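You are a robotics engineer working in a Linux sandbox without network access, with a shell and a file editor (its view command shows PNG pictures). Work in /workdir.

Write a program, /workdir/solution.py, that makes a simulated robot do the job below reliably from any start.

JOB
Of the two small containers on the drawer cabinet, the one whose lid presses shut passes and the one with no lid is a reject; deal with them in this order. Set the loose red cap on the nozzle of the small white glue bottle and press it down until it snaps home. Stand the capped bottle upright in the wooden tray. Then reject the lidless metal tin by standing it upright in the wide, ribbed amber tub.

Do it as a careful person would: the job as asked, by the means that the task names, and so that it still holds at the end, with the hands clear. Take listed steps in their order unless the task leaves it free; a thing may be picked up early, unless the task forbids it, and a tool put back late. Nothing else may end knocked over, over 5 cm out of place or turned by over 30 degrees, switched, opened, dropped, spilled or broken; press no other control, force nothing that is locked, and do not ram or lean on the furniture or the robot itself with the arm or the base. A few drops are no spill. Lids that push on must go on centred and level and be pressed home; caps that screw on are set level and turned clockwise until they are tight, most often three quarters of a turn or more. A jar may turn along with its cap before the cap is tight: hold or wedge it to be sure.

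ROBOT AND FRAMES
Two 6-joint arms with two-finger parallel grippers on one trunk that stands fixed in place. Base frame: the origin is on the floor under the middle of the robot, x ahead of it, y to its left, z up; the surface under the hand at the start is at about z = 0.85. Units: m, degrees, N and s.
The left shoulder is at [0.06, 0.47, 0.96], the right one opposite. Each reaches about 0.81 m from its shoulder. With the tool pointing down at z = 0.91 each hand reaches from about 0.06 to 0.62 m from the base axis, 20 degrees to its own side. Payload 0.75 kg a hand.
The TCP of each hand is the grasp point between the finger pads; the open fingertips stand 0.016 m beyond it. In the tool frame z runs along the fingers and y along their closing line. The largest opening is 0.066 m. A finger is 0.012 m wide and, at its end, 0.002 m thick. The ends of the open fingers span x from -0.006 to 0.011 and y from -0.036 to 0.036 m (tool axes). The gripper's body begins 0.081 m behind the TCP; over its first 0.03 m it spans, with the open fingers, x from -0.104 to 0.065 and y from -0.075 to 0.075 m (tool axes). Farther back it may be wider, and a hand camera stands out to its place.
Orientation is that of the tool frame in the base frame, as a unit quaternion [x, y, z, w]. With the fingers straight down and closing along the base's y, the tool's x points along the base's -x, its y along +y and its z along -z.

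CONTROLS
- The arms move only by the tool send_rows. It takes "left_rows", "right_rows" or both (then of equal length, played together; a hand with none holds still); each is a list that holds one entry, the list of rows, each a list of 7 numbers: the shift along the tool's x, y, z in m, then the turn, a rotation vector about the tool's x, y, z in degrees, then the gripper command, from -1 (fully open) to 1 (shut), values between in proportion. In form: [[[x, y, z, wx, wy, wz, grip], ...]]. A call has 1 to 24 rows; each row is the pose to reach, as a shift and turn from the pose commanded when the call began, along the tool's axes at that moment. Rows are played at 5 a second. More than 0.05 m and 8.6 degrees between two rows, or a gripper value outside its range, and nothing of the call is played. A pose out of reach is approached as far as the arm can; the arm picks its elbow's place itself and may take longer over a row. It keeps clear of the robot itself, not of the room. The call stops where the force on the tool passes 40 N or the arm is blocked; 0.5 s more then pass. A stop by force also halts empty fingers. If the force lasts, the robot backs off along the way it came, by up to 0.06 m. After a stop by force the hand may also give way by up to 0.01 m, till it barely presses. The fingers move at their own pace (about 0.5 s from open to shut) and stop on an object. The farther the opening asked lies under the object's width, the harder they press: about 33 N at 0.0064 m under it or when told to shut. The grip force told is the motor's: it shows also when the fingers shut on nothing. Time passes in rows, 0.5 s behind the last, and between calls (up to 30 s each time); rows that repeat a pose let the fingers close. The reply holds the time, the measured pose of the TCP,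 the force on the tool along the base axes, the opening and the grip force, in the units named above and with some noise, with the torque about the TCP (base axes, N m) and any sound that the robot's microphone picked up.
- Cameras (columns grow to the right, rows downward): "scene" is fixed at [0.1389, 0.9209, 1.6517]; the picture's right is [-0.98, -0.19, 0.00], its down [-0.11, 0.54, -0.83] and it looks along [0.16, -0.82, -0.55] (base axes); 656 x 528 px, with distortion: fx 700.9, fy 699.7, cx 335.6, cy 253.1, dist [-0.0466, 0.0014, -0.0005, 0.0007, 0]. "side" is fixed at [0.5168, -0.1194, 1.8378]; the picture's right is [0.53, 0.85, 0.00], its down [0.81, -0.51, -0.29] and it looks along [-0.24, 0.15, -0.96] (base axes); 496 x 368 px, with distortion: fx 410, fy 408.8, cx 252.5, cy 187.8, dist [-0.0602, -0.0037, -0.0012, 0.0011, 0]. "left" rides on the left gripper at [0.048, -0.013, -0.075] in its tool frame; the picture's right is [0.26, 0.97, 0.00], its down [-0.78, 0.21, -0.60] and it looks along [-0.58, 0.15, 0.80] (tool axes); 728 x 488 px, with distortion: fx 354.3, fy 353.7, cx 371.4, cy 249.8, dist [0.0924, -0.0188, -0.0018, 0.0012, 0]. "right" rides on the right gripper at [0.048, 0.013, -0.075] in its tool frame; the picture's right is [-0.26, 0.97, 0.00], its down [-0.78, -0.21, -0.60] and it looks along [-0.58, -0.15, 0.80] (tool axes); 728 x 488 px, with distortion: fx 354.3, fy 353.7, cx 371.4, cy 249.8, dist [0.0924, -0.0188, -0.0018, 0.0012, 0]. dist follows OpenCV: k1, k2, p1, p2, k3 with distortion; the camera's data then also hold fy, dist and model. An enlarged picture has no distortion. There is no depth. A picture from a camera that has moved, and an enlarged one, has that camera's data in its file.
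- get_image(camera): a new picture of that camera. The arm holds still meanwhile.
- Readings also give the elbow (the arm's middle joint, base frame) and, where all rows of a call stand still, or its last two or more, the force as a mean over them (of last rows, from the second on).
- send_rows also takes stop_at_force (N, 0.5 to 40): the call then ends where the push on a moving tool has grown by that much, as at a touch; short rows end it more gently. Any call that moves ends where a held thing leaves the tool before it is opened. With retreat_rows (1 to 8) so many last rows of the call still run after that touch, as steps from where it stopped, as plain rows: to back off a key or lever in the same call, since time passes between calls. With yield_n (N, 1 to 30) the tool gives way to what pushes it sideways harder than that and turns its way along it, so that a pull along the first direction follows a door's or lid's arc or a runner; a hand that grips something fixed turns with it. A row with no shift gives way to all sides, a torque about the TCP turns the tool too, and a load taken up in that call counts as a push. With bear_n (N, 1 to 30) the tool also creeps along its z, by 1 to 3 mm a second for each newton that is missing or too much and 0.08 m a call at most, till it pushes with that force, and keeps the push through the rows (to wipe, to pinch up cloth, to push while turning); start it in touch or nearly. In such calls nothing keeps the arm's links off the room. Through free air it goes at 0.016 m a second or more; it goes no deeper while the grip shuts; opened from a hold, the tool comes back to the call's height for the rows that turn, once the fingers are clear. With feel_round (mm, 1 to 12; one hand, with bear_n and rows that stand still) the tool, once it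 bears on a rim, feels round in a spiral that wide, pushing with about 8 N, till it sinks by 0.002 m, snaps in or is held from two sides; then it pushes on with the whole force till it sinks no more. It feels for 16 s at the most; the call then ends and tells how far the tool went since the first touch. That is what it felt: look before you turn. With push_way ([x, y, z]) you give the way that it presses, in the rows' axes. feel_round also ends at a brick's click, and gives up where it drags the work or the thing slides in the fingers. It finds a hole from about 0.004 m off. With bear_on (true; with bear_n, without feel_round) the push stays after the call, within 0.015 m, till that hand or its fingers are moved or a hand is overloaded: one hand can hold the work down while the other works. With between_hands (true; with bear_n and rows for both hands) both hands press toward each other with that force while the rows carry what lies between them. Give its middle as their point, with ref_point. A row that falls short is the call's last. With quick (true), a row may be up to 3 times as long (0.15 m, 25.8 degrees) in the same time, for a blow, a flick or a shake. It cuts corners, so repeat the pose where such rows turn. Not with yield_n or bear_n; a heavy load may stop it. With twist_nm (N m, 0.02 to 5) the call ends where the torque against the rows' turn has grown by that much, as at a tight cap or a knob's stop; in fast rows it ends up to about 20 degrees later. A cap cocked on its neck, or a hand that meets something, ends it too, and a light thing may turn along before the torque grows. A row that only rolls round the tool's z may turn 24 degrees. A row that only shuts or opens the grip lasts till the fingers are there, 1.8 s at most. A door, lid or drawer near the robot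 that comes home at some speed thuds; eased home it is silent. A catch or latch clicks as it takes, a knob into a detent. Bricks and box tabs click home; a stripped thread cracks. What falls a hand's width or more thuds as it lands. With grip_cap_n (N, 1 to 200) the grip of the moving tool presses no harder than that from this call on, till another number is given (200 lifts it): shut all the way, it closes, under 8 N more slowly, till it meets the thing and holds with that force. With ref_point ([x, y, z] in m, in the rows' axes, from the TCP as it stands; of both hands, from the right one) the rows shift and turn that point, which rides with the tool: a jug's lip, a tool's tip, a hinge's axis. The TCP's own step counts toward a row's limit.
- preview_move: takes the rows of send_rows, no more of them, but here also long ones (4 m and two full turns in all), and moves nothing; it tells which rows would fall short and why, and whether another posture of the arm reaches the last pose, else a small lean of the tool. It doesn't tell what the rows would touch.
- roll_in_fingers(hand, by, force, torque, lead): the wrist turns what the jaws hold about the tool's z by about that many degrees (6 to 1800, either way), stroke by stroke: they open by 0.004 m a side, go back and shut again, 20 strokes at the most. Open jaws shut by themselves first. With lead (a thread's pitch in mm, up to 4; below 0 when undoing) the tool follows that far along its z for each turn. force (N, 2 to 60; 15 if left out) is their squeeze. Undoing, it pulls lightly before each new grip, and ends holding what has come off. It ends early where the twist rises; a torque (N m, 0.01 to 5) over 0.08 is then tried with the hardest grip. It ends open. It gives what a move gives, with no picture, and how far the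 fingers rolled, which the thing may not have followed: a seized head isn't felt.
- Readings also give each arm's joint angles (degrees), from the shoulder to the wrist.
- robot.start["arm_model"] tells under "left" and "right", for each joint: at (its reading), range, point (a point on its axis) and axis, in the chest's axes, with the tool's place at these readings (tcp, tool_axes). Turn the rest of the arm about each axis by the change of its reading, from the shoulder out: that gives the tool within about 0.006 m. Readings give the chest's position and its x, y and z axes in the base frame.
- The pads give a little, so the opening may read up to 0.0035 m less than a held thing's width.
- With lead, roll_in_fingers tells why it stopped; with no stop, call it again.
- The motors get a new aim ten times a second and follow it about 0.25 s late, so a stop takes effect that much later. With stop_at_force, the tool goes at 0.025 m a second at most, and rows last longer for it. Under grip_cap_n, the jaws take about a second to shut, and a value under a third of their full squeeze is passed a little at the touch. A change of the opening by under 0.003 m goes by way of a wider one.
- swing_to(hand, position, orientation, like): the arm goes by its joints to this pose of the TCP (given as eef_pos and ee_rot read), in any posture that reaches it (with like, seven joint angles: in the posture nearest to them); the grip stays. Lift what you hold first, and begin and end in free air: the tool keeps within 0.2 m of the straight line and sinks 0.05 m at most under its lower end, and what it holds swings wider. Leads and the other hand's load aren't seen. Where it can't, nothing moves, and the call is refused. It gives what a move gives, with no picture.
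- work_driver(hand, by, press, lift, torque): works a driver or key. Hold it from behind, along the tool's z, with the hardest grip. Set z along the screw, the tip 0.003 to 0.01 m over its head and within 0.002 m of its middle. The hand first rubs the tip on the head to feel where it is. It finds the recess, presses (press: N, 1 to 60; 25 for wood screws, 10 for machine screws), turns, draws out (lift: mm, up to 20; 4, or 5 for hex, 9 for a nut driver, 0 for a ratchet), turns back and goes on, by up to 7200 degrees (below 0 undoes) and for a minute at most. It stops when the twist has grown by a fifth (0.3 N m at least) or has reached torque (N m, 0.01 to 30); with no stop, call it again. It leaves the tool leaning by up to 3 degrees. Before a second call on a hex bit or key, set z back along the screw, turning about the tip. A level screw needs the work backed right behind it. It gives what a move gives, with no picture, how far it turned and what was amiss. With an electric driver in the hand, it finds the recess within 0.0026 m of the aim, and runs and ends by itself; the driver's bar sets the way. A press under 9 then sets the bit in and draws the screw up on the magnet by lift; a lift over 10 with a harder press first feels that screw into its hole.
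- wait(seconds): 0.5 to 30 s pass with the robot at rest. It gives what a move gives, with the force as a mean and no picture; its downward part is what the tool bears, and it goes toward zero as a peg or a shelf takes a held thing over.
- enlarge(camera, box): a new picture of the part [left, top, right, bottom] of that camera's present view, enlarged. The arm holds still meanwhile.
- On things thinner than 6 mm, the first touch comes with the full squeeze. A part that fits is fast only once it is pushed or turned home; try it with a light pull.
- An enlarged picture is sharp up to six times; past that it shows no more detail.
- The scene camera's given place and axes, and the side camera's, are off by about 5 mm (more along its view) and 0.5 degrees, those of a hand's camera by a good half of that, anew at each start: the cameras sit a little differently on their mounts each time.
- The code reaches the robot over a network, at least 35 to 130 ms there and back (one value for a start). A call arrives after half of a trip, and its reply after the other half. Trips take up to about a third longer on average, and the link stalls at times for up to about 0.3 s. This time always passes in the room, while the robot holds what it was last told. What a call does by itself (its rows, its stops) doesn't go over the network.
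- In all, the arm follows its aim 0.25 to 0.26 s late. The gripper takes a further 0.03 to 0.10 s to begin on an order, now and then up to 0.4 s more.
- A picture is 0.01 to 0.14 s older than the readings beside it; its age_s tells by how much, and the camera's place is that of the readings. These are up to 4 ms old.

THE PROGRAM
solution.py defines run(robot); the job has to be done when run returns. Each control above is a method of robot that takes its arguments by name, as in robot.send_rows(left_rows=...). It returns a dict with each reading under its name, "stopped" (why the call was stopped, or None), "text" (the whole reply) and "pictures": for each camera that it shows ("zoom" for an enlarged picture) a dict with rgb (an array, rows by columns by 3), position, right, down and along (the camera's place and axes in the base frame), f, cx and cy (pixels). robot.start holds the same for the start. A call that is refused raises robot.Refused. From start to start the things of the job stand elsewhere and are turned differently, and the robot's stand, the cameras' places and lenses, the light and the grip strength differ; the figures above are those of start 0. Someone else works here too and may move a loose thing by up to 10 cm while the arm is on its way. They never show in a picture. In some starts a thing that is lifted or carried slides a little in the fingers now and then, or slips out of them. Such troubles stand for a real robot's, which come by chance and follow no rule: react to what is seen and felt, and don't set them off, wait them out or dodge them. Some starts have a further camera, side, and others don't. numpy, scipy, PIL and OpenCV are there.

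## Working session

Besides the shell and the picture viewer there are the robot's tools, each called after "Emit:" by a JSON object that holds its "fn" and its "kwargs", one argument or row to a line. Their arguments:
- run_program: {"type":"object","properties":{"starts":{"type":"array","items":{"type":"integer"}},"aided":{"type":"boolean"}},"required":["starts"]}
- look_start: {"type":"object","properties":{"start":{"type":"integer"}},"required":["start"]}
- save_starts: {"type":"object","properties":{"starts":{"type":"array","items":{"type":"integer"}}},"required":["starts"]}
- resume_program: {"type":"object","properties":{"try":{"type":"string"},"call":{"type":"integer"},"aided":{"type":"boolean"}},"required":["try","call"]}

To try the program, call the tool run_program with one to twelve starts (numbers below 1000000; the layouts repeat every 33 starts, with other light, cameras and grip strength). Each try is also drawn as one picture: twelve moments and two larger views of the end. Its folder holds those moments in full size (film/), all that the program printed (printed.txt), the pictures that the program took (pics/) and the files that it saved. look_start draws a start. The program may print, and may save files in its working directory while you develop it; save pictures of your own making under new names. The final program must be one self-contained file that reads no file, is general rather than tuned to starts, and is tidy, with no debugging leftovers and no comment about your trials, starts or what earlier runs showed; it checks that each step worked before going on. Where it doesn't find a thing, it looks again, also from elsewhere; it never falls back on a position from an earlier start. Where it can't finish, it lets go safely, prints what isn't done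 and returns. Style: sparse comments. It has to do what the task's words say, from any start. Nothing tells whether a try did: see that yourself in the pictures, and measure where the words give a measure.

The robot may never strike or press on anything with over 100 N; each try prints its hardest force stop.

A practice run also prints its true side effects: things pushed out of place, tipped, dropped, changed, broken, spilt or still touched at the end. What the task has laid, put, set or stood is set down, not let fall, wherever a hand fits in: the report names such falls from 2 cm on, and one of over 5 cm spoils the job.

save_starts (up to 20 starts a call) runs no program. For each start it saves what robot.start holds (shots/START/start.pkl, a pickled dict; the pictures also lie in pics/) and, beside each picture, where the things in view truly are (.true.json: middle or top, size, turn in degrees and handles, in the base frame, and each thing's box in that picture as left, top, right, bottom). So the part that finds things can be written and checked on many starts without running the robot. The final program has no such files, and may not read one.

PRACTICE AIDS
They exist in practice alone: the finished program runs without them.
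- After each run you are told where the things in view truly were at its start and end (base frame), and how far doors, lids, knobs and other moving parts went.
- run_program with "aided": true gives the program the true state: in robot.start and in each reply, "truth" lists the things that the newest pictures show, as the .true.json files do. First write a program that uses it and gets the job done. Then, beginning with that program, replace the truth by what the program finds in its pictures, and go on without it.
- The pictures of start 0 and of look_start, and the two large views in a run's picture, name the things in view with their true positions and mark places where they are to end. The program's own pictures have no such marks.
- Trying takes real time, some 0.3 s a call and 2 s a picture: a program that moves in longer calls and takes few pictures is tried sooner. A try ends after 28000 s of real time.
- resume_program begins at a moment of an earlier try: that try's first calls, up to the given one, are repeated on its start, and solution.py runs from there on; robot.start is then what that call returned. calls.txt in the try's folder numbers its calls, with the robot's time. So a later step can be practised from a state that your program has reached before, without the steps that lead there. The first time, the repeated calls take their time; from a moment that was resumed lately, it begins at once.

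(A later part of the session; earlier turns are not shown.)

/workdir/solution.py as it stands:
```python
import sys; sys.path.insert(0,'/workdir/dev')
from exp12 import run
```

```bash
cd /workdir; cat src/i_job.py
```

```text
# ---------------------------------------------------------------- finding things

class Lookout:
    def __init__(self, rig, plan):
        self.rig, self.plan = rig, plan

    def survey(self):
        rig = self.rig
        views = {camera: View(rig.robot.start["pictures"][name]) for name, camera in rig.cameras.items()}
        for camera, view in views.items():
            if camera.arm:
                rig.calibrate(camera, view)
                camera.arm.anchor()
            rig.masked(view, camera)
        scene = rig.cameras["scene"]
        rig.bench = find_bench(views)
        for thing in rig.things:
            self.spot(views[scene], scene, thing, rig.bench, BENCH_HALF + 0.01, False)
        for camera, view in views.items():
            for thing in rig.known():
                if camera is not scene and rig.in_sight(view, camera, thing):
                    rig.confirm(view, camera, thing)
        for camera in views:
            for tilt in (15, 0, 30):
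                if camera.arm and not camera.calibrated:
                    self.plan.travel(camera.arm, Pose([0.33, -0.2 * SIDE[camera.name], 1.1], pointing(0, tilt)))
                    view = rig.view(camera)
                    view.open = view.frame
                    rig.calibrate(camera, view)

    def visit(self, point, farther=False, **wishes):
        """Take an empty hand's camera to a place from which it sees the point; gives that camera, or None."""
        rig, plan = self.rig, self.plan
        for arm in sorted(rig.arms.values(), key=lambda arm: np.linalg.norm(shoulder(arm.hand) - point), reverse=farther):
            if not plan.load(arm):
                plan.make_way(arm)
                if tool := plan.lookout(arm, point, **wishes):
                    plan.travel(arm, tool)
                    return rig.cameras[arm.hand]

    def viewpoints(self, point, roam):
        """The cameras as they stand, then the empty hands taken to places from which they see more."""
        rig = self.rig
        yield from rig.cameras.values()
        places = [point, *(box.middle for box in (rig.tub, rig.tray) if box.local),
                  *(rig.bench + block((-0.17, 0.02), (0.19, 0, -0.19), (0,)))]
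        for place in places if roam else ():
            if camera := self.visit(np.r_[place[:2], TABLE + 0.03], distances=(0.34, 0.4)):
                yield camera
                yield rig.cameras["scene"]

    def spot(self, view, camera, thing, middle, spread, lying):
        """Search this picture for the thing, and take what an enlarged one bears out."""
        rig, attitudes = self.rig, attitudes_of(thing.shape, lying)
        fit = rig.seek(view, camera, thing, middle, spread, attitudes)
        if fit.credit > 0.3:
            spread = max(0.02, 0.5 * thing.shape.radius)
            rig.put(thing, fit.pose, spread / 2)
            closer = rig.view(camera, [thing])
            fit = rig.seek(closer, camera, thing, fit.pose(thing.pivot), spread, [thing.pose.R] if lying else attitudes)
            if fit.support > 0.6 and fit.credit > 0.35:
                rig.adopt(closer, camera, thing, fit)
                if not (lying or thing.fallen) or self.inspect(thing):
                    return True
            thing.local = None
        return False

    def inspect(self, thing):
        """See from close by and from elsewhere how a fallen thing rests; says whether that has become clear."""
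        rig, shape = self.rig, thing.shape
        for farther in (False, True):
            near = self.visit(thing.middle, farther, tilts=(15, 0, 30, -15), ignored=[thing], axis=thing.pose.axis)
            views = {camera: rig.view(camera, [thing]) for camera in rig.cameras.values()
                     if camera is near or rig.would_see(camera, thing, 0.5)}
            fits = max(({camera: rig.seek(view, camera, thing, thing.middle, 0.025, attitudes_of(shape, lying))
                         for camera, view in views.items()} for lying in (False, True)),
                       key=lambda fits: sum(fit.credit for fit in fits.values()))
            found = [camera for camera, fit in fits.items() if fit.support > 0.6 and fit.credit > 0.25]
            if not found:
                return False
            best = max(found, key=lambda camera: fits[camera].support + 0.2 * (camera is near))
            rig.adopt(views[best], best, thing, fits[best])
            there = [best] + [camera for camera in views if camera is not best and rig.confirm(views[camera], camera, thing)]
            if len(there) < min(len(views), 2):
                return False
            if shape not in MOUTH or self.tell_ends(thing, [views[camera] for camera in there]):
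                return True
        return thing.upright

    def tell_ends(self, thing, views):
        """Turn the thing's model so that its mouth, which has a sharp rim, is where the pictures show it."""
        shape, pose, votes = thing.shape, thing.pose, 0.0
        for view in views:
            for way, height in ((-1, 0.0), (1, shape.height)):
                if 0.22 < way * unit(view.pose.p - pose(height * UP)) @ pose.axis < 0.8:
                    sharpness = rim_sharpness(view, shape, pose, height, self.rig.others(thing))
                    self.rig.note("end", way * pose.axis, way * unit(view.pose.p - pose(height * UP)) @ pose.axis, sharpness, view.f)
                    if sharpness is not None:
                        votes += way * MOUTH[shape] * np.clip(np.log(sharpness / 0.13 + 1e-3), -0.7, 0.7)
        if votes < -0.3:
            thing.local = pose * Pose(shape.height * UP, rot_y(np.pi))
        return abs(votes) > 0.3

    def locate(self, thing, roam=True):
        """Search for a thing that is not where it was; says whether it is found."""
        rig = self.rig
        rig.lose(thing)
        everywhere = (rig.bench, BENCH_HALF + 0.12)
        areas = [everywhere] if thing.last is None else [(thing.last, 0.13), everywhere]
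        for count, camera in enumerate(self.viewpoints(areas[0][0], roam)):
            view = rig.view(camera)
            may_lie = thing not in (rig.tub, rig.tray) and (thing.fallen or count >= len(rig.cameras))
            for area in areas if roam else areas[:1]:
                if any(self.spot(view, camera, thing, *area, lying) for lying in (False, True)[:1 + may_lie]):
                    return True
        return False

    def verify(self, thing, first=None):
        """Whether a camera shows the thing where it is expected; None if none has it well in sight."""
        rig, verdict = self.rig, None
        for camera in sorted(rig.cameras.values(), key=lambda camera: camera is not first):
            if rig.would_see(camera, thing):
                if rig.look(camera, [thing]).get(thing):
                    return True
                if thing.arm or rig.must_see(camera, thing):
                    verdict = False
        return verdict

    def expect(self, thing, first=None):
        if self.verify(thing, first) is False:
            if not thing.arm:
                self.rig.lose(thing)
            raise Trouble(f"the {thing.shape.name} is not where it was")

    def keep_track(self, camera):
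        """Look over everything in sight, and find again what has been moved."""
        rig = self.rig
        for thing, there in rig.look(camera).items():
            if not there and not thing.arm and not self.verify(thing, camera):
                old, plain = thing.pose, any(rig.would_see(c, thing, 0.7) for c in rig.cameras.values())
                if not self.locate(thing, roam=False):
                    if plain:
                        raise Trouble(f"the {thing.shape.name} is not where it was")
                    rig.put(thing, old, 0.02)


# ---------------------------------------------------------------- handling things

class Hands:
    def __init__(self, rig, plan, eyes):
        self.rig, self.plan, self.eyes, self.regrips = rig, plan, eyes, 0

    def inside(self, thing, box, drop=0.0):
        step = 0.035 if box.shape is TRAY else 0.01
        grid = block(*[np.arange(-3, 4) * step] * 2, (0,))
        offsets = [p for p in grid if box.shape.margin(p) > thing.shape.radius + 0.012]
        spots = [(0.002 * np.linalg.norm(p) / step, Pose(box.pose(p + (box.shape.floor + drop) * UP))) for p in offsets]
        return Aim(spots, 0.028 + box.shape.height - box.shape.floor - drop, 12)

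    def free_spots(self, thing, attitudes=(np.eye(3),), drop=0.0):
        """Clear places on the bench, the roomiest and nearest first."""
        rig, shape, spots = self.rig, thing.shape, []
        for R in attitudes:
            for x, y, z in rig.bench + block(np.arange(-0.21, 0.03, 0.03), np.arange(-0.24, 0.25, 0.03), (0,)):
                middle = np.array([x, y, z + drop + rest_height(shape, R)])
                spot = Pose(middle - R @ thing.pivot, R)
                hull = spot(shape.hull())
                room = min(other.distance(pose.inv()(hull)).min() for other, pose in rig.others(thing))
                if room > 0.012 and rig.on_bench(hull).min() > 0.025:
                    spots.append((0.02 * np.linalg.norm(middle - thing.middle) + 0.25 * max(0.06 - room, 0), spot))
        return sorted(spots, key=lambda spot: spot[0])

    def pick(self, thing, arm, grip, stance):
        rig, plan, eyes, camera = self.rig, self.plan, self.eyes, self.rig.cameras[arm.hand]
        planned = thing.pose

        def goal(back):
            tool = stance.turned(align(planned.axis, thing.pose.axis), planned.p).shifted(thing.pose.p - planned.p)
            return tool.shifted(back * way_out(tool))

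        plan.make_way(arm)
        if abs(arm.opening - FULL_OPEN) > 0.003:
            arm.set_opening(FULL_OPEN)
        for back, check in ((0.13, eyes.verify), (0.06, eyes.expect)):
            plan.travel(arm, goal(back))
            eyes.keep_track(camera)
            check(thing, camera)
            if np.linalg.norm(thing.pose.p - planned.p) > 0.025:
                raise Trouble(f"the {thing.shape.name} has been moved")
        arm.set_opening(grip.opening)
        for back, within in ((0.025, 0.003), (0, 0.001)):
            if plan.clearance(arm, goal(0), grip.opening, [thing]) < 0:
                raise Trouble(f"there is no room at the {thing.shape.name}")
            for _ in range(4):
                plan.settle(arm, goal(back), within)
                eyes.expect(thing, camera)
                if arm.tool.gap(goal(back))[0] < 1.8 * within:
                    break
        arm.set_opening(0, grip_cap_n=grip.squeeze)
        rig.note("grip", arm.opening, grip.width)
        if not max(grip.width - 0.005, 0.0009) < arm.opening < grip.width + 0.004:
            raise Trouble(f"the grip on the {thing.shape.name} has failed")
        self.lift(thing, arm, grip)

    def lift(self, thing, arm, grip):
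        """Raise the gripped thing a little, and set it back if it slides far in the fingers."""
        resting, stance, standing = thing.pose, arm.tool, thing.upright
        self.rig.take(thing, arm)
        self.plan.slide(arm, stance.shifted(0.02 * UP), 0.006, learn=False)
        self.eyes.expect(thing, self.rig.cameras[arm.hand])
        if standing and self.regrips < 3 and bite(thing.shape, thing.local) < 0.8 * bite(thing.shape, grip.held):
            self.regrips += 1
            self.touch_down(thing, lambda height: self.holding(thing, stance, resting.shifted(height * UP)))
            raise Trouble(f"the {thing.shape.name} has slid in the fingers")
        self.rig.note("bite", bite(thing.shape, thing.local), bite(thing.shape, grip.held))

    def way_to(self, thing, aims):
        """The first aim that the held thing can reach, with the stance there."""
        for aim in aims:
            if stance := self.plan.stance(thing.arm, thing, thing.local, thing.arm.opening + 0.016, aim)[1]:
                return aim, stance
        return None, None

    def holding(self, thing, stance, pose):
        """The tool pose, headed like the stance, that has the held thing's foot and axis as in this pose."""
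        now = stance * thing.local
        return stance.turned(align(now.axis, pose.axis), now.p).shifted(pose.p - now.p)

    def set_down(self, thing, aims, box=None):
        """Set the held thing down at the first aim that it can reach; aims is called anew as things move."""
        plan, eyes, arm = self.plan, self.eyes, thing.arm
        camera = self.rig.cameras[arm.hand]
        plan.make_way(arm)
        for count in range(5):
            aim, stance = self.way_to(thing, aims())
            if not stance:
                raise Trouble(f"there is no way to set the {thing.shape.name} down")
            spot = stance * thing.local
            goal = lambda height: self.holding(thing, stance, spot.shifted(height * UP))
            if count and np.linalg.norm((thing.pose.p - spot.p)[:2]) < 0.012 and arm.tool.gap(stance)[1] < 30:
                break
            plan.travel(arm, goal(aim.rise))
            eyes.expect(thing, camera)
            eyes.keep_track(camera)
            if box:
                eyes.expect(box, camera)
        for height in (aim.rise - 0.008, 0.012):
            plan.slide(arm, goal(height))
            eyes.expect(thing, camera)
        self.touch_down(thing, goal)

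    def touch_down(self, thing, goal):
        """Lower the thing till the arm is held up by it or the hand has no more room, and let go."""
        arm = thing.arm
        try:
            for depth in (0.002, 0.005, 0.009, 0.013, 0.018, 0.024, 0.03):
                if depth > 0.002 and self.plan.clearance(arm, goal(-depth), arm.opening, [thing]) < -0.001:
                    break
                self.plan.slide(arm, goal(-depth), 0.005, learn=False)
                self.rig.note("down", depth, (arm.tool.p - goal(0).p) * 1e3)
                if depth > 0.002 and arm.tool.p[2] - goal(-depth).p[2] > 0.002:
                    break
        except Stopped:
            if arm.tool.p[2] - goal(0).p[2] > 0.003:
                raise
        self.release(thing)

    def release(self, thing):
        arm, pose = thing.arm, thing.pose
        arm.set_opening(arm.opening + 0.016, grip_cap_n=200)
        self.rig.put(thing, pose, 0.008)
        thing.fallen = False
        self.plan.slide(arm, arm.tool.shifted(0.05 * way_out(arm.tool)), learn=False)

    def put_aside(self, thing):
        self.set_down(thing, lambda: (Aim(self.free_spots(thing, attitudes, drop)[:24], 0.028) for drop in (0, 0.008, 0.016)
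                                      for attitudes in ([np.eye(3)], attitudes_of(BOTTLE, True)[::6])))

    def shift(self, thing, serves, attitudes=(np.eye(3),)):
        """Move a thing to a clear place on the bench from which the job can go on; says whether there is one."""
        here, good = thing.local, []
        for R in attitudes:
            spots = self.free_spots(thing, [R])
            for cost, spot in spots[:2] + spots[2:34:8]:
                thing.local = spot
                good += [(cost, spot)] if serves() else []
                thing.local = here
            if choice := good and self.plan.choose(thing, Aim(good, 0.028)):
                self.pick(thing, *choice)
                self.set_down(thing, lambda: [Aim(good, 0.028)])
                return True
        return False

    def make_room(self, thing, serves):
        """Shift the thing, or else the tin, which may be in its way."""
        return self.shift(thing, serves) or thing is not self.rig.tin and self.shift(self.rig.tin, serves)

    def stand_up(self, thing):
        """Stand a fallen thing on the bench, or else lay it with its top toward the robot, so that the next try can."""
        standing = lambda: Aim(self.free_spots(thing)[:40:4], 0.028)
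        choose = lambda: self.plan.choose(thing, standing())
        if choice := choose():
            self.pick(thing, *choice)
            self.set_down(thing, lambda: [standing()])
        elif not self.shift(thing, choose, [pointing(yaw, 90) for yaw in (135, 225, 180)]):
            raise Trouble(f"there is no way to stand the {thing.shape.name} up")

    def fetch(self, thing, choose):
        """Pick the thing in the way that choose gives, or else stand it up or move it; says whether it is held."""
        if choice := choose():
            self.pick(thing, *choice)
        elif not thing.upright:
            self.stand_up(thing)
        elif not self.make_room(thing, choose):
            raise Trouble(f"there is no way to bring the {thing.shape.name} to its place")
        return bool(thing.arm)


# ---------------------------------------------------------------- the job

class Job:
    def __init__(self, robot):
        self.rig = Rig(robot)
        self.plan = Planner(self.rig)
        self.eyes = Lookout(self.rig, self.plan)
        self.hands = Hands(self.rig, self.plan, self.eyes)
        self.cappings = 0

    def seat(self):
        """Where the cap's mouth is in the bottle's frame."""
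        return self.rig.bottle.pose.inv()(self.rig.cap.pose.p)

    def nozzle(self):
        return Aim([(0, Pose(self.rig.bottle.pose([0, 0, SEAT])))], 0.05, meant=[self.rig.bottle])

    def watch_capping(self, arm):
        rig, own, seen = self.rig, self.rig.cameras[arm.hand], False
        self.eyes.expect(rig.cap, own)
        for camera in rig.cameras.values():
            if camera.name != "side" and rig.would_see(camera, rig.bottle):
                seen |= rig.look(camera, [rig.bottle] + [rig.cap] * (camera is not own)).get(rig.bottle, False)
        rig.note("seat", self.seat() * 1e3, angle(rig.cap.pose.axis, UP))
        if not seen:
            self.eyes.expect(rig.bottle, own)

    def fetch_cap(self):
        rig, hands = self.rig, self.hands
        choose = lambda: self.plan.choose(rig.cap, self.nozzle())
        capping = lambda: any(self.plan.stance(arm, rig.cap, grip.held, grip.opening, self.nozzle(), 0.004)[1]
                              for grip in standing_grips(CAP) for arm in rig.arms.values())
        if not rig.bottle.upright:
            hands.stand_up(rig.bottle)
        elif capping():
            hands.fetch(rig.cap, choose)
        elif not hands.make_room(rig.bottle, capping):
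            raise Trouble("there is no way to the nozzle")

    def cap_bottle(self):
        rig, plan, eyes, hands = self.rig, self.plan, self.eyes, self.hands
        cap, bottle = rig.cap, rig.bottle
        if not cap.arm:
            return self.fetch_cap()
        arm, helper, aimed = cap.arm, rig.other(cap.arm), bottle.pose.p
        stance = bottle.upright and hands.way_to(cap, [self.nozzle()])[1]
        if not stance:
            return hands.put_aside(cap)
        if self.cappings >= 2:
            return self.begin_anew()
        goal = lambda height: hands.holding(cap, stance, Pose(bottle.pose([0, 0, height])))

        def steady():
            if np.linalg.norm(bottle.pose.p - aimed) > 0.025 or not bottle.upright:
                raise Trouble("the bottle has been moved")

        plan.make_way(arm)
        plan.travel(arm, goal(BOTTLE.height + 0.035))
        eyes.keep_track(rig.cameras[arm.hand])
        steady()
        tool = plan.lookout(helper, bottle.pose([0, 0, 0.075]), tilts=(35, 20, 45), ignored=[bottle, cap])
        if tool:
            plan.travel(helper, tool)
            eyes.keep_track(rig.cameras[helper.hand])
        self.watch_capping(arm)
        for _ in range(5):
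            steady()
            plan.settle(arm, goal(BOTTLE.height + 0.007), 0.0018)
            self.watch_capping(arm)
            if np.linalg.norm(self.seat()[:2]) < 0.003 and angle(cap.pose.axis, UP) < 1.8:
                break
        self.cappings += 1
        for _ in range(3):
            steady()
            if self.thread(arm):
                break
            self.watch_capping(arm)
        else:
            raise Trouble("the cap does not go over the nozzle")
        rig.heard = ""
        try:
            self.press(arm, goal)
        finally:
            if "snap" in rig.heard:
                self.join(arm)
        self.pull(arm)

    def begin_anew(self):
        """A cap that will not go on is held otherwise than it seems: put it down, to be looked at afresh."""
        self.hands.put_aside(self.rig.cap)
        self.rig.lose(self.rig.cap)
        self.rig.cap.fallen, self.cappings = True, 0

    def left_on_nozzle(self):
        """Whether a cap that has left the fingers sits on the nozzle."""
        rig = self.rig
        rig.cap.local = rig.bottle.pose * Pose((SEAT + 0.002) * UP)
        rig.filter.reset(rig.cap.slot, freedom(0.003, 3))
        if not self.eyes.verify(rig.cap) or np.linalg.norm(self.seat()[:2]) > 0.005:
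            rig.cap.local = None
        return bool(rig.cap.local)

    def thread(self, arm):
        """Centre the cap just over the nozzle's tip and lower it; says whether it has passed the tip."""
        cap, bottle, hover = self.rig.cap, self.rig.bottle, BOTTLE.height + 0.005
        for _ in range(12):
            if np.linalg.norm(self.seat()[:2]) < 0.0007 and abs(self.seat()[2] - hover) < 0.003:
                break
            arm.nudge(cap.pose.p, bottle.pose(hover * UP) - cap.pose.p)
            self.rig.note("nudge", self.seat() * 1e3, angle(cap.pose.axis, UP))
        arm.nudge(cap.pose.p, (BOTTLE.height - 0.008 - self.seat()[2]) * UP, learn=False)
        self.rig.note("thread", self.seat() * 1e3, angle(cap.pose.axis, UP))
        if self.seat()[2] < BOTTLE.height - 0.004:
            return True
        arm.nudge(cap.pose.p, (hover + 0.002 - self.seat()[2]) * UP)
        return False

    def press(self, arm, goal):
        """Lower the cap to its seat, then bear on it harder and harder till it snaps."""
        rig = self.rig
        for height in (SEAT + 0.006, SEAT - 0.002):
            self.plan.slide(arm, goal(height), 0.004, learn=False)
            rig.note("press", height, self.seat() * 1e3, rig.heard)
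            if "snap" in rig.heard or self.seat()[2] > height + 0.005:
                return
        for force in (3, 6, 10, 15):
            arm.follow([goal(min(self.seat()[2], SEAT) - 0.002)], 0.004, push=-force * UP)
            rig.note("press", force, self.seat() * 1e3, rig.heard)
            if "snap" in rig.heard or abs(self.seat()[2] - SEAT + 0.001) > 0.005 or np.linalg.norm(self.seat()[:2]) > 0.003:
                return

    def hang(self, arm):
        """Take the bottle as hanging from the held cap."""
        rig = self.rig
        rig.bottle.local, rig.bottle.arm = rig.cap.local * Pose((0, 0, -SEAT)), arm
        rig.filter.reset(rig.bottle.slot, freedom(0.002, 2))

    def join(self, arm):
        rig = self.rig
        self.hang(arm)
        rig.bottle.reshape(CAPPED)
        rig.things.remove(rig.cap)

    def pull(self, arm):
        """Lift the cap; if it is home the bottle comes along."""
        rig, bottle = self.rig, self.rig.bottle
        self.plan.slide(arm, arm.tool.shifted(0.028 * UP), 0.005, learn=False)
        if bottle.shape is not CAPPED:
            if self.eyes.verify(bottle, rig.cameras[arm.hand]) and self.seat()[2] > SEAT + 0.012:
                raise Trouble("the cap has not snapped home")
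            resting = bottle.pose
            self.hang(arm)
            if not self.eyes.verify(bottle, rig.cameras[arm.hand]) or self.seat()[2] > SEAT + 0.006:
                rig.put(bottle, resting, 0.005)
                raise Trouble("the cap has not snapped home")
            self.join(arm)
        self.eyes.expect(bottle, rig.cameras[arm.hand])

    def deliver(self, thing, box):
        hands = self.hands
        aims = lambda: [hands.inside(thing, box, drop) for drop in (0, 0.008, 0.016)]
        choose = lambda: next(filter(None, (self.plan.choose(thing, aim) for aim in aims())), None)
        if thing.arm and not hands.way_to(thing, aims()[:1])[1]:
            hands.put_aside(thing)
        elif thing.arm or hands.fetch(thing, choose):
            hands.set_down(thing, aims, box)
            self.eyes.expect(thing)

    def stands_in(self, thing, box):
        return (thing.local and box.local and not thing.arm and not thing.fallen and thing.upright
                and box.shape.margin(box.pose.inv()(thing.pose.p)) > 0.7 * thing.shape.radius)

    def to_do(self):
        bottle, tray, tin, tub = self.rig.bottle, self.rig.tray, self.rig.tin, self.rig.tub
        steps = [("the cap is not on the bottle", bottle.shape is CAPPED, self.cap_bottle),
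                 ("the bottle is not in the tray", self.stands_in(bottle, tray), lambda: self.deliver(bottle, tray)),
                 ("the tin is not in the tub", self.stands_in(tin, tub), lambda: self.deliver(tin, tub))]
        return [(lack, step) for lack, done, step in steps if not done]

    def recover(self):
        """Get the hands clear of whatever they do not hold."""
        rig, plan = self.rig, self.plan
        rig.call("wait", seconds=2)
        for arm in rig.arms.values():
            for thing in plan.load(arm):
                if arm.opening < 0.0009 or not self.eyes.verify(thing, rig.cameras[arm.hand]):
                    rig.lose(thing)
            if not plan.load(arm) and arm.grip == 1:
                arm.set_opening(arm.opening + 0.018, grip_cap_n=200)
            if arm.tool.p[2] < 1.0:
                plan.slide(arm, arm.tool.shifted(0.04 * (UP if plan.load(arm) else way_out(arm.tool))), learn=False)

    def withdraw(self):
        for arm in self.rig.arms.values():
            for thing in self.plan.load(arm):
                self.hands.put_aside(thing)
        for arm in self.rig.arms.values():
            self.plan.make_way(arm)

    def advance(self):
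        """Take the next step; says whether the job is seen to be done."""
        rig = self.rig
        for thing in rig.things:
            if not (thing.local or thing is rig.cap and self.left_on_nozzle() or self.eyes.locate(thing)):
                raise Trouble(f"the {thing.shape.name} is not to be found")
        if self.to_do():
            self.to_do()[0][1]()
            return False
        self.withdraw()
        for thing in rig.things:
            self.eyes.expect(thing)
        return not self.to_do()

    def persist(self, step, tries):
        """Repeat a step till it is done, recovering from troubles, unless one of them keeps coming back."""
        troubles, troubled = [], False
        for _ in range(tries):
            try:
                if troubled:
                    troubled = False
                    self.recover()
                if step() is not False:
                    return True
            except Exception as trouble:
                print("Trouble:", trouble)
                self.rig.note("error", type(trouble).__name__)
                troubles, troubled = troubles + [str(trouble)], True
                if troubles.count(str(trouble)) > 4:
                    break
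        return False

    def do(self):
        self.persist(self.eyes.survey, 3)
        if not self.persist(self.advance, 40):
            self.persist(lambda: (self.recover(), self.withdraw()), 4)
            for lack in [lack for lack, _ in self.to_do()] or ["the result could not be checked"]:
                print("Not done:", lack)


def run(robot):
    Job(robot).do()
```

```bash
cd /workdir; cp dev/fallback_041.py solution.py; cat dev/exp12.py; cat dev/stub.sh dev/build.sh; cat src/f_arm.py src/g_rig.py
```

```text
"""fresh grips on the tin, again and again"""
import sol as S, wrap, numpy as np, json
def body(robot):
    cfg=json.load(open('/workdir/dev/plan10.json'))
    if cfg.get('across'):
        old=S.standing_grips
        S.standing_grips=lambda shape: old(shape) if shape is not S.TIN else [
            S.Grip((0,0,.1-d+.002),(.0068,.014),t,.0635,S.FULL_OPEN,.0001*t+.6*(.025-d)) for d in (.025,.018,.012) for t in range(10,56,5)]
    job=S.Job(robot); rig,plan,eyes,hands=job.rig,job.plan,job.eyes,job.hands
    hands.regrips=9
    eyes.survey(); tin=rig.tin; out=[]; n=0
    for _ in range(cfg['cycles']+3):
        if n>=cfg['cycles']: break
        try:
            for t in rig.things:
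                if not t.local and not eyes.locate(t): raise SystemError
            if not tin.upright: hands.stand_up(tin); continue
            arm,grip,stance=plan.choose(tin,hands.inside(tin,rig.tub)) or plan.choose(tin,hands.inside(tin,rig.tub,.016))
            cam=rig.cameras[arm.hand]
            state=lambda: f'{S.bite(S.TIN,tin.local)*1e3:.0f}/{S.angle(tin.local.axis,grip.held.axis):.0f}/{arm.opening*1e3:.1f}'
            grip.squeeze=cfg.get('squeeze',grip.squeeze)
            if not n: home=tin.pose
            hands.pick(tin,arm,grip,stance); n+=1
            out+=[f'| t{S.angle(grip.held.axis,-S.UP):.0f}',state()]
            low=arm.tool
            for h in (0.125,0):
                plan.slide(arm,low.shifted(h*S.UP),0.014,learn=False); eyes.verify(tin,cam)
            out.append(state())
            hands.touch_down(tin,lambda h: hands.holding(tin,low,home.shifted(h*S.UP)))
        except S.Trouble as e:
            out.append('['+str(e)[:22]+']'); job.persist(job.recover,2)
        except SystemError: break
    S.print(' '.join(out))
def run(robot): wrap.main(S,robot,body)
sh /workdir/dev/build.sh
printf "import sys; sys.path.insert(0,'/workdir/dev')\nimport sol, wrap\ndef run(robot): wrap.main(sol,robot)\n" > /workdir/solution.py
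cd /workdir; cat src/[a-z]_*.py > dev/sol.py


# ---------------------------------------------------------------- moving an arm

class Arm:
    """Moves in true poses: the read joints plus offsets, then shifted. Each joint is led by its friction."""
    ERROR = np.diag([1.0, 0.7, 0.8, 3.0, 2.0, 4.0, 0.004, 0.004, 0.004]) ** 2
    STIFFNESS = np.array([0.9, 2.6, 3.5, 0.18, 0.65, 0.18])
    PLAY = np.array([0.05, 0.06, 0.09, 0.2, 0.12, 0.25])

    def __init__(self, rig, hand, slot):
        self.rig, self.hand, self.slot = rig, hand, slot
        self.offsets, self.shift, self.trim = np.zeros(6), np.zeros(3), np.zeros((2, 6))
        self.joints, self.command, self.grip = None, None, -1.0

    @property
    def tool(self):
        return forward(self.hand, self.joints + self.offsets)[0].shifted(self.shift)

    @property
    def middle(self):
        return self.tool.p

    def motion(self, point):
        M = np.zeros((6, STATE))
        M[:, self.slot] = np.c_[jacobian(self.hand, self.joints + self.offsets, point - self.shift), np.eye(6, 3)]
        return M

    def correct(self, step):
        self.offsets, self.shift = self.offsets + step[:6], self.shift + step[6:]

    def read(self, reply):
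        joints, place = np.delete(reply[self.hand + "_joint angles"], 2), np.array(reply[self.hand + "_eef_pos"])
        J = jacobian(self.hand, joints, place)[:3]
        self.moved_to(joints + J.T @ np.linalg.solve(J @ J.T + 4e-6 * np.eye(3), place - forward(self.hand, joints)[0].p))
        self.opening = reply[self.hand + "_gripper_width"]

    def moved_to(self, joints):
        if self.joints is not None:
            way = np.abs(joints - self.joints)
            turning = (0.008 * way + 0.004 * way.max() + 0.08 * ramp(way, 0.15, 1.0)) * [0.6, 0.8, 0.8, 1.6, 1.4, 2.0]
            shifting = np.full(3, (0.04 * way.max() + 0.3 * ramp(way.max(), 0.15, 3.0)) * MM)
            self.rig.filter.loosen(self.slot, np.diag(np.r_[turning, shifting]) ** 2)
        self.joints = joints

    def joints_for(self, tool):
        joints = inverse(self.hand, tool.shifted(-self.shift))
        if joints is None:
            raise Trouble("a pose is out of reach")
        return joints - self.offsets

    def lead(self, joints, way):
        """How far the command must run ahead of each joint that moves this way (-1 to 1; 0 holds it)."""
        out = np.linalg.norm((forward(self.hand, joints)[2] - shoulder(self.hand))[:2])
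        low = np.array([-0.08, -0.08 - 5.2 * out, -0.78, -0.2, -0.38, -0.22])
        high = np.array([0.1, -0.18, 0.02, 0.2, 0.25, 0.25])
        return (high + low) / 2 + self.trim[0] + way * ((high - low) / 2 + self.trim[1])

    def send(self, commands, **options):
        """Play joint commands as rows; says why the last call stopped, if it did."""
        poses = [self.command]
        for joints in commands:
            last, pose = poses[-1], forward(self.hand, joints)[0]
            shift, rotation = last.gap(pose)
            n = int(max(shift / 0.045, rotation / 8)) + 1
            poses += [last.toward(pose, k / n) for k in range(1, n)] + [pose]
        for first in range(1, len(poses), 24):
            chunk = poses[first:first + 24]
            steps = [self.command.inv() * pose for pose in chunk]
            rows = [[*step.p.tolist(), *np.degrees(rotvec(step.R)).tolist(), self.grip] for step in steps]
            reply = self.rig.call("send_rows", **{self.hand + "_rows": [rows]}, **options)
            self.command = chunk[-1]
            if reply["stopped"]:
                return reply["stopped"]

    def anchor(self):
        """Make the commanded pose known again; the hand must be in free air."""
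        self.command = forward(self.hand, self.joints + self.lead(self.joints, 0))[0]
        self.rig.call("swing_to", hand=self.hand, position=self.command.p.tolist(),
                      orientation=Rotation.from_matrix(self.command.R).as_quat().tolist())

    def follow(self, path, pace, learn=False, push=np.zeros(3)):
        """Ease along a path of true poses at about pace metres a row, and come to rest at its end, pushing thus."""
        track = np.vstack([self.joints] + [self.joints_for(tool) for tool in path])
        poses = [forward(self.hand, joints)[0] for joints in track]
        steps = [max(shift, rotation * 0.004) for shift, rotation in map(Pose.gap, poses, poses[1:])]
        along = np.r_[0, np.cumsum(np.maximum(steps, 0.002 * np.abs(np.diff(track, axis=0)).max(1) + 1e-7))]
        n = int(np.ceil(along[-1] / pace)) + 1
        at = lambda s: np.array([np.interp(s * along[-1], along, track[:, j]) for j in range(6)]).T
        t = np.arange(n + 1) / n
        s = t * t * (3 - 2 * t)
        rows, ways = at(s), np.clip((at(s + 0.02) - at(s - 0.02)) / 0.04 / self.PLAY, -1, 1)
        ways[0] *= 0.7
        bend = np.degrees(push @ self.motion(path[-1].p)[:3, self.slot][:, :6]) / self.STIFFNESS
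        commands = [joints + self.lead(joints, way) + bend for joints, way in zip(rows, ways)]
        stopped = self.send(commands + commands[-1:] * 2 + [rows[-1] + self.lead(rows[-1], 0) + bend])
        if stopped:
            self.anchor()
            raise Stopped(stopped)
        if learn:
            short = np.clip(rows[-1] - self.joints, -0.4, 0.4)
            self.trim = np.clip(self.trim + [0.45 * short, 0.12 * short * ways[-1]], [[-0.9], [-0.06]], [[0.9], [0.3]])

    def nudge(self, point, shift, learn=True):
        """Shift a point that rides with the tool a little, by the three big joints alone, which do it most finely."""
        R = rot_z(np.radians(bearing(self.hand, point)))
        shift = R @ np.where(np.abs(shift @ R) > [0.0004, 0.0004, 0.0015], shift @ R, 0)
        step = np.r_[np.linalg.solve(self.motion(point)[:3, self.slot][:, :3], shift), 0, 0, 0]
        self.follow([forward(self.hand, self.joints + self.offsets + step)[0].shifted(self.shift)], 0.004, learn)

    def set_opening(self, opening, **options):
        self.grip = float(np.clip(1 - 2 * opening / FULL_OPEN, -1, 1))
        self.rig.call("send_rows", **{self.hand + "_rows": [[[0.0] * 6 + [self.grip]] * 3]}, **options)


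def straight(start, goal):
    shift, rotation = start.gap(goal)
    n = int(max(shift / 0.012, rotation / 4)) + 1
    return [start.toward(goal, (k + 1) / n) for k in range(n)]


# ---------------------------------------------------------------- looking

class Rig:
    """The robot with its cameras, and all that is known about the things."""

    def __init__(self, robot):
        self.robot, self.filter, self.heard, self.bench = robot, Filter(), "", BENCH
        slots = iter(SLOTS)
        self.arms = {hand: Arm(self, hand, next(slots)) for hand in SIDE}
        self.things = [Thing(next(slots), shape) for shape in (TUB, TRAY, TIN, BOTTLE, CAP)]
        self.tub, self.tray, self.tin, self.bottle, self.cap = self.things
        for arm in self.arms.values():
            arm.read(robot.start)
            self.filter.reset(arm.slot, Arm.ERROR)
        pictures = robot.start["pictures"]
        self.cameras = {name: Camera(next(slots), name, pictures[name], self.arms.get(name))
                        for name in ("scene", "side", "left", "right") if name in pictures}
        for camera in self.cameras.values():
            self.filter.reset(camera.slot, freedom(0.004, 0.3) if camera.arm else freedom(0.007, 0.5))

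    def call(self, control, **arguments):
        reply = getattr(self.robot, control)(**arguments)
        self.heard += reply.get("heard") or ""
        if not reply.get("pictures"):
            for arm in self.arms.values():
                arm.read(reply)
        return reply

    def view(self, camera, things=()):
        """A new picture, enlarged round the things if any, placed as well as is known and with the robot masked."""
        if things:
            camera.lens.pose = camera.pose
            box = camera.lens.box_round(np.vstack([thing.pose(thing.shape.hull()) + shift
                                                   for thing in things for shift in self.leeway(camera, thing)]))
            picture = self.call("enlarge", camera=camera.name, box=box)["pictures"]["zoom"]
        else:
            picture = self.call("get_image", camera=camera.name)["pictures"][camera.name]
        view = View(picture, camera.lens.wood)
        if camera.arm:
            joints = inverse(camera.name, view.pose * camera.told.inv(), camera.arm.joints)
            if joints is not None and np.abs(joints - camera.arm.joints).max() < 1:
                camera.arm.moved_to(joints)
        return self.masked(view, camera)

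    def masked(self, view, camera):
        view.pose, view.open = camera.pose, view.frame
        for arm in self.arms.values():
            parts = arm.tool(hand_parts(arm.hand, arm.opening))
            for part in parts[:2] if arm is camera.arm else parts:
                view.hide(part, 0.0005 + min(1.5 * self.blur(camera, arm), 0.003))
            if arm is not camera.arm:
                for centre, radius in zip(*arm_balls(arm.hand, arm.joints + arm.offsets)):
                    view.hide(centre + block(*[(-0.55 * radius, 0.55 * radius)] * 3), 0)
        return view

    def calibrate(self, camera, view):
        """Place a hand's camera by how it sees its own open fingers."""
        fit = find_fingers(view, camera.arm.tool, camera.arm.opening)
        camera.calibrated = fit.support > 0.93
        if camera.calibrated:
            camera.local = fit.pose.inv() * view.pose
            self.filter.reset(camera.slot, freedom(0.0004, 0.2))

    def other(self, arm):
        return self.arms["left" if arm.hand == "right" else "right"]

    def known(self):
        return [thing for thing in self.things if thing.local]

    def others(self, thing):
        return [(t.shape, t.pose) for t in self.known() if t is not thing]

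    def relation(self, camera, thing):
        return thing.motion(thing.middle) - camera.motion(thing.middle)

    def blur(self, camera, thing):
        """How far across the camera's view the thing may be from where it is expected."""
        across = camera.pose.R[:, :2].T
        return np.sqrt(np.linalg.eigvalsh(self.filter.doubt(across @ self.relation(camera, thing)[:3])).max())

    def leeway(self, camera, thing, most=1.0):
        """The shifts across the camera's view, four ways, by which the thing may be off its place."""
        return min(0.003 + 2 * self.blur(camera, thing), most) * np.vstack([camera.pose.R.T[:2], -camera.pose.R.T[:2]])

    def in_sight(self, view, camera, thing, share=0.22, shift=0):
        held = thing.arm and thing.arm is camera.arm
        return outline(view, thing.shape, thing.pose.shifted(shift), self.others(thing))[3] > (0.5 if held else 1) * share

    def would_see(self, camera, thing, share=0.22):
        return self.in_sight(self.masked(camera.lens, camera), camera, thing, share)

    def must_see(self, camera, thing):
        """Whether the camera has the thing in sight even if it is a little off its place."""
        view = self.masked(camera.lens, camera)
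        return all(self.in_sight(view, camera, thing, shift=shift) for shift in self.leeway(camera, thing, 0.012))

    def learn(self, H, miss, noise):
        step = self.filter.update(H, miss, noise)
        for body in [*self.arms.values(), *self.cameras.values(), *self.known()]:
            body.correct(step[body.slot])

    def absorb(self, view, camera, thing, fit):
        self.learn(self.relation(camera, thing), *measurement(view, thing, fit))
        self.masked(view, camera)

    def slack(self, camera, thing):
        """The covariance of what may have slipped unnoticed between the camera and the thing."""
        slack = Filter()
        slack.loosen(thing.slot, thing.play)
        for arm in {camera.arm, thing.arm} - {None} if camera.arm is not thing.arm else ():
            slack.loosen(arm.slot, Arm.ERROR / 2)
        return slack.spread

    def surprise(self, view, camera, thing, fit, slack=0):
        miss, noise = measurement(view, thing, fit)
        H = self.relation(camera, thing)
        spread = H @ (self.filter.spread + slack * self.slack(camera, thing)) @ H.T + noise
        return np.sqrt(miss @ np.linalg.solve(spread, miss))

    def confirm(self, view, camera, thing):
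        """Fit the thing near where it is expected; says whether it is there."""
        shape, pose, others = thing.shape, thing.pose, self.others(thing)
        off = self.blur(camera, thing)
        doubt = 4 * self.filter.doubt(self.relation(camera, thing)) + freedom(0.002, 1.5)
        fit = refine(view, shape, pose, doubt, min(2 * off + 0.001, 0.3 * shape.radius + 0.001), others)
        fit.colour = colour_scores(view, shape, likeness(view, shape), fit.pose.p[None], fit.pose.R, 0.1)[0]
        surprise = lambda fit, slack=0: self.surprise(view, camera, thing, fit, slack) if fit.support else np.inf
        judge = lambda fit: fit.merit * (1 - 0.4 * ramp(surprise(fit), 2, 7))
        sure = fit.support > 0.78 and surprise(fit) < 3
        if not sure:
            found = search(view, shape, thing.middle, 3 * off + 0.004 + 0.3 * shape.radius, [pose.R], doubt, others,
                           view.pose.R[:, :2].T, judge)
            fit = max(fit, found, key=judge)
        self.trace(view, camera, thing, fit)
        if not sure and (fit.support < 0.45 or fit.colour < 0.12):
            return False
        if fit.support < 0.62 + 0.18 * ramp(surprise(fit), 2.5, 6):
            return surprise(fit) < 4
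        for slack in (0.002, 0.02, 0.1, 0.3, 1, 3):
            if surprise(fit, slack) < (2.5 if slack < 3 else 4):
                self.filter.spread += slack * self.slack(camera, thing)
                self.absorb(view, camera, thing, fit)
                return True
        return False

    def trace(self, *a):
        pass

    def note(self, *a):
        pass

    def look(self, camera, things=()):
        """Confirm these things in an enlarged picture, or all in a whole one; says for each in sight if it is there."""
        view = self.view(camera, things)
        return {thing: self.confirm(view, camera, thing) for thing in things or self.known()
                if self.in_sight(view, camera, thing)}

    def on_bench(self, points):
        """How far points lie within the edges of the cabinet's top."""
        return (BENCH_HALF - np.abs(points - self.bench)[..., :2]).min(-1)

    def off_neighbour(self, points):
        """How far points are from the space over the next table, where tall things stand."""
        corner = self.bench + [0.08 - BENCH_HALF[0], BENCH_HALF[1] + 0.1, 0.2]
        return np.linalg.norm(np.maximum((points - corner) * [-1, -1, 1], 0), axis=-1)

    def floor(self, thing, point):
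        """The height of what the thing would rest on at this point."""
        for box in (self.tub, self.tray):
            if box.local and thing not in (self.tub, self.tray) and box.shape.margin(box.pose.inv()(point)) > 0:
                return TABLE + box.shape.floor
        return TABLE

    def put(self, thing, pose, sigma):
        """Take the thing as resting in the pose nearest to this one, give or take sigma metres."""
        middle, shape = pose(thing.pivot), thing.shape
        if lies(pose.R):
            R = pointing(np.degrees(np.arctan2(pose.axis[1], pose.axis[0])), 90)
            doubt = freedom([sigma, sigma, 0.1 * shape.radius], [3, 3, 10])
        else:
            R = align(pose.axis, np.sign(pose.axis[2]) * UP) @ pose.R
            doubt = freedom([sigma, sigma, 0.0003], [0.1, 0.1, 10])
        middle[2] = self.floor(thing, middle) + rest_height(shape, R)
        thing.local, thing.arm = Pose(middle - R @ thing.pivot, R), None
        self.filter.reset(thing.slot, doubt)

    def take(self, thing, arm):
        """From now on the thing rides with the arm."""
        relative = np.kron(np.eye(2), arm.tool.R.T) @ (thing.motion(thing.middle) - arm.motion(thing.middle))
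        self.filter.redefine(thing.slot, relative)
        self.filter.loosen(thing.slot, freedom([0.0007, 0.002, 0.0007], [3, 0.7, 3]))
        thing.local, thing.arm = arm.tool.inv() * thing.pose, arm
        if thing.shape is CAP or not thing.upright:
            H = np.zeros((2, STATE))
            H[0, thing.slot][1], H[1, thing.slot][3:] = 1, np.cross(thing.local.axis, [0, 1, 0])
            self.learn(H, -np.array([thing.local(thing.pivot)[1], thing.local.axis[1]]), np.diag([0.0004, 0.008]) ** 2)

    def lose(self, thing):
        if thing.local:
            thing.fallen |= bool(thing.arm)
            thing.last, thing.local, thing.arm = thing.middle, None, None

    def seek(self, view, camera, thing, middle, spread, attitudes):
        """Search the bench top round this point for the thing; a lying one may have rolled onto the next table."""
        lying = lies(attitudes[0])
        half = BENCH_HALF + 0.03
        edges = self.bench[:2] - half, self.bench[:2] + half + [0, 0.11 * lying]
        low, high = np.maximum(middle[:2] - spread, edges[0]), np.minimum(middle[:2] + spread, edges[1])
        lean = 3 if camera.arm or lying else 0.3
        doubt = freedom([0.02, 0.02, 0.012 if camera.arm else 0.004], [lean, lean, 10])
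        middle = np.r_[(low + high) / 2, TABLE + rest_height(thing.shape, attitudes[0])]
        if np.max(spread) < 0.05:
            middle[2] += self.floor(thing, middle) - TABLE
        supported = lambda fit: np.array_equal(at := fit.pose(thing.pivot)[:2], np.clip(at, *edges))
        fit = search(view, thing.shape, middle, np.maximum((high - low) / 2, 0.01), attitudes, doubt, self.others(thing),
                     judge=lambda fit: fit.credit * supported(fit))
        self.trace(view, camera, thing, fit)
        return fit if supported(fit) else Fit(fit.pose)

    def adopt(self, view, camera, thing, fit):
        self.put(thing, fit.pose, 0.05)
        self.absorb(view, camera, thing, fit)
```

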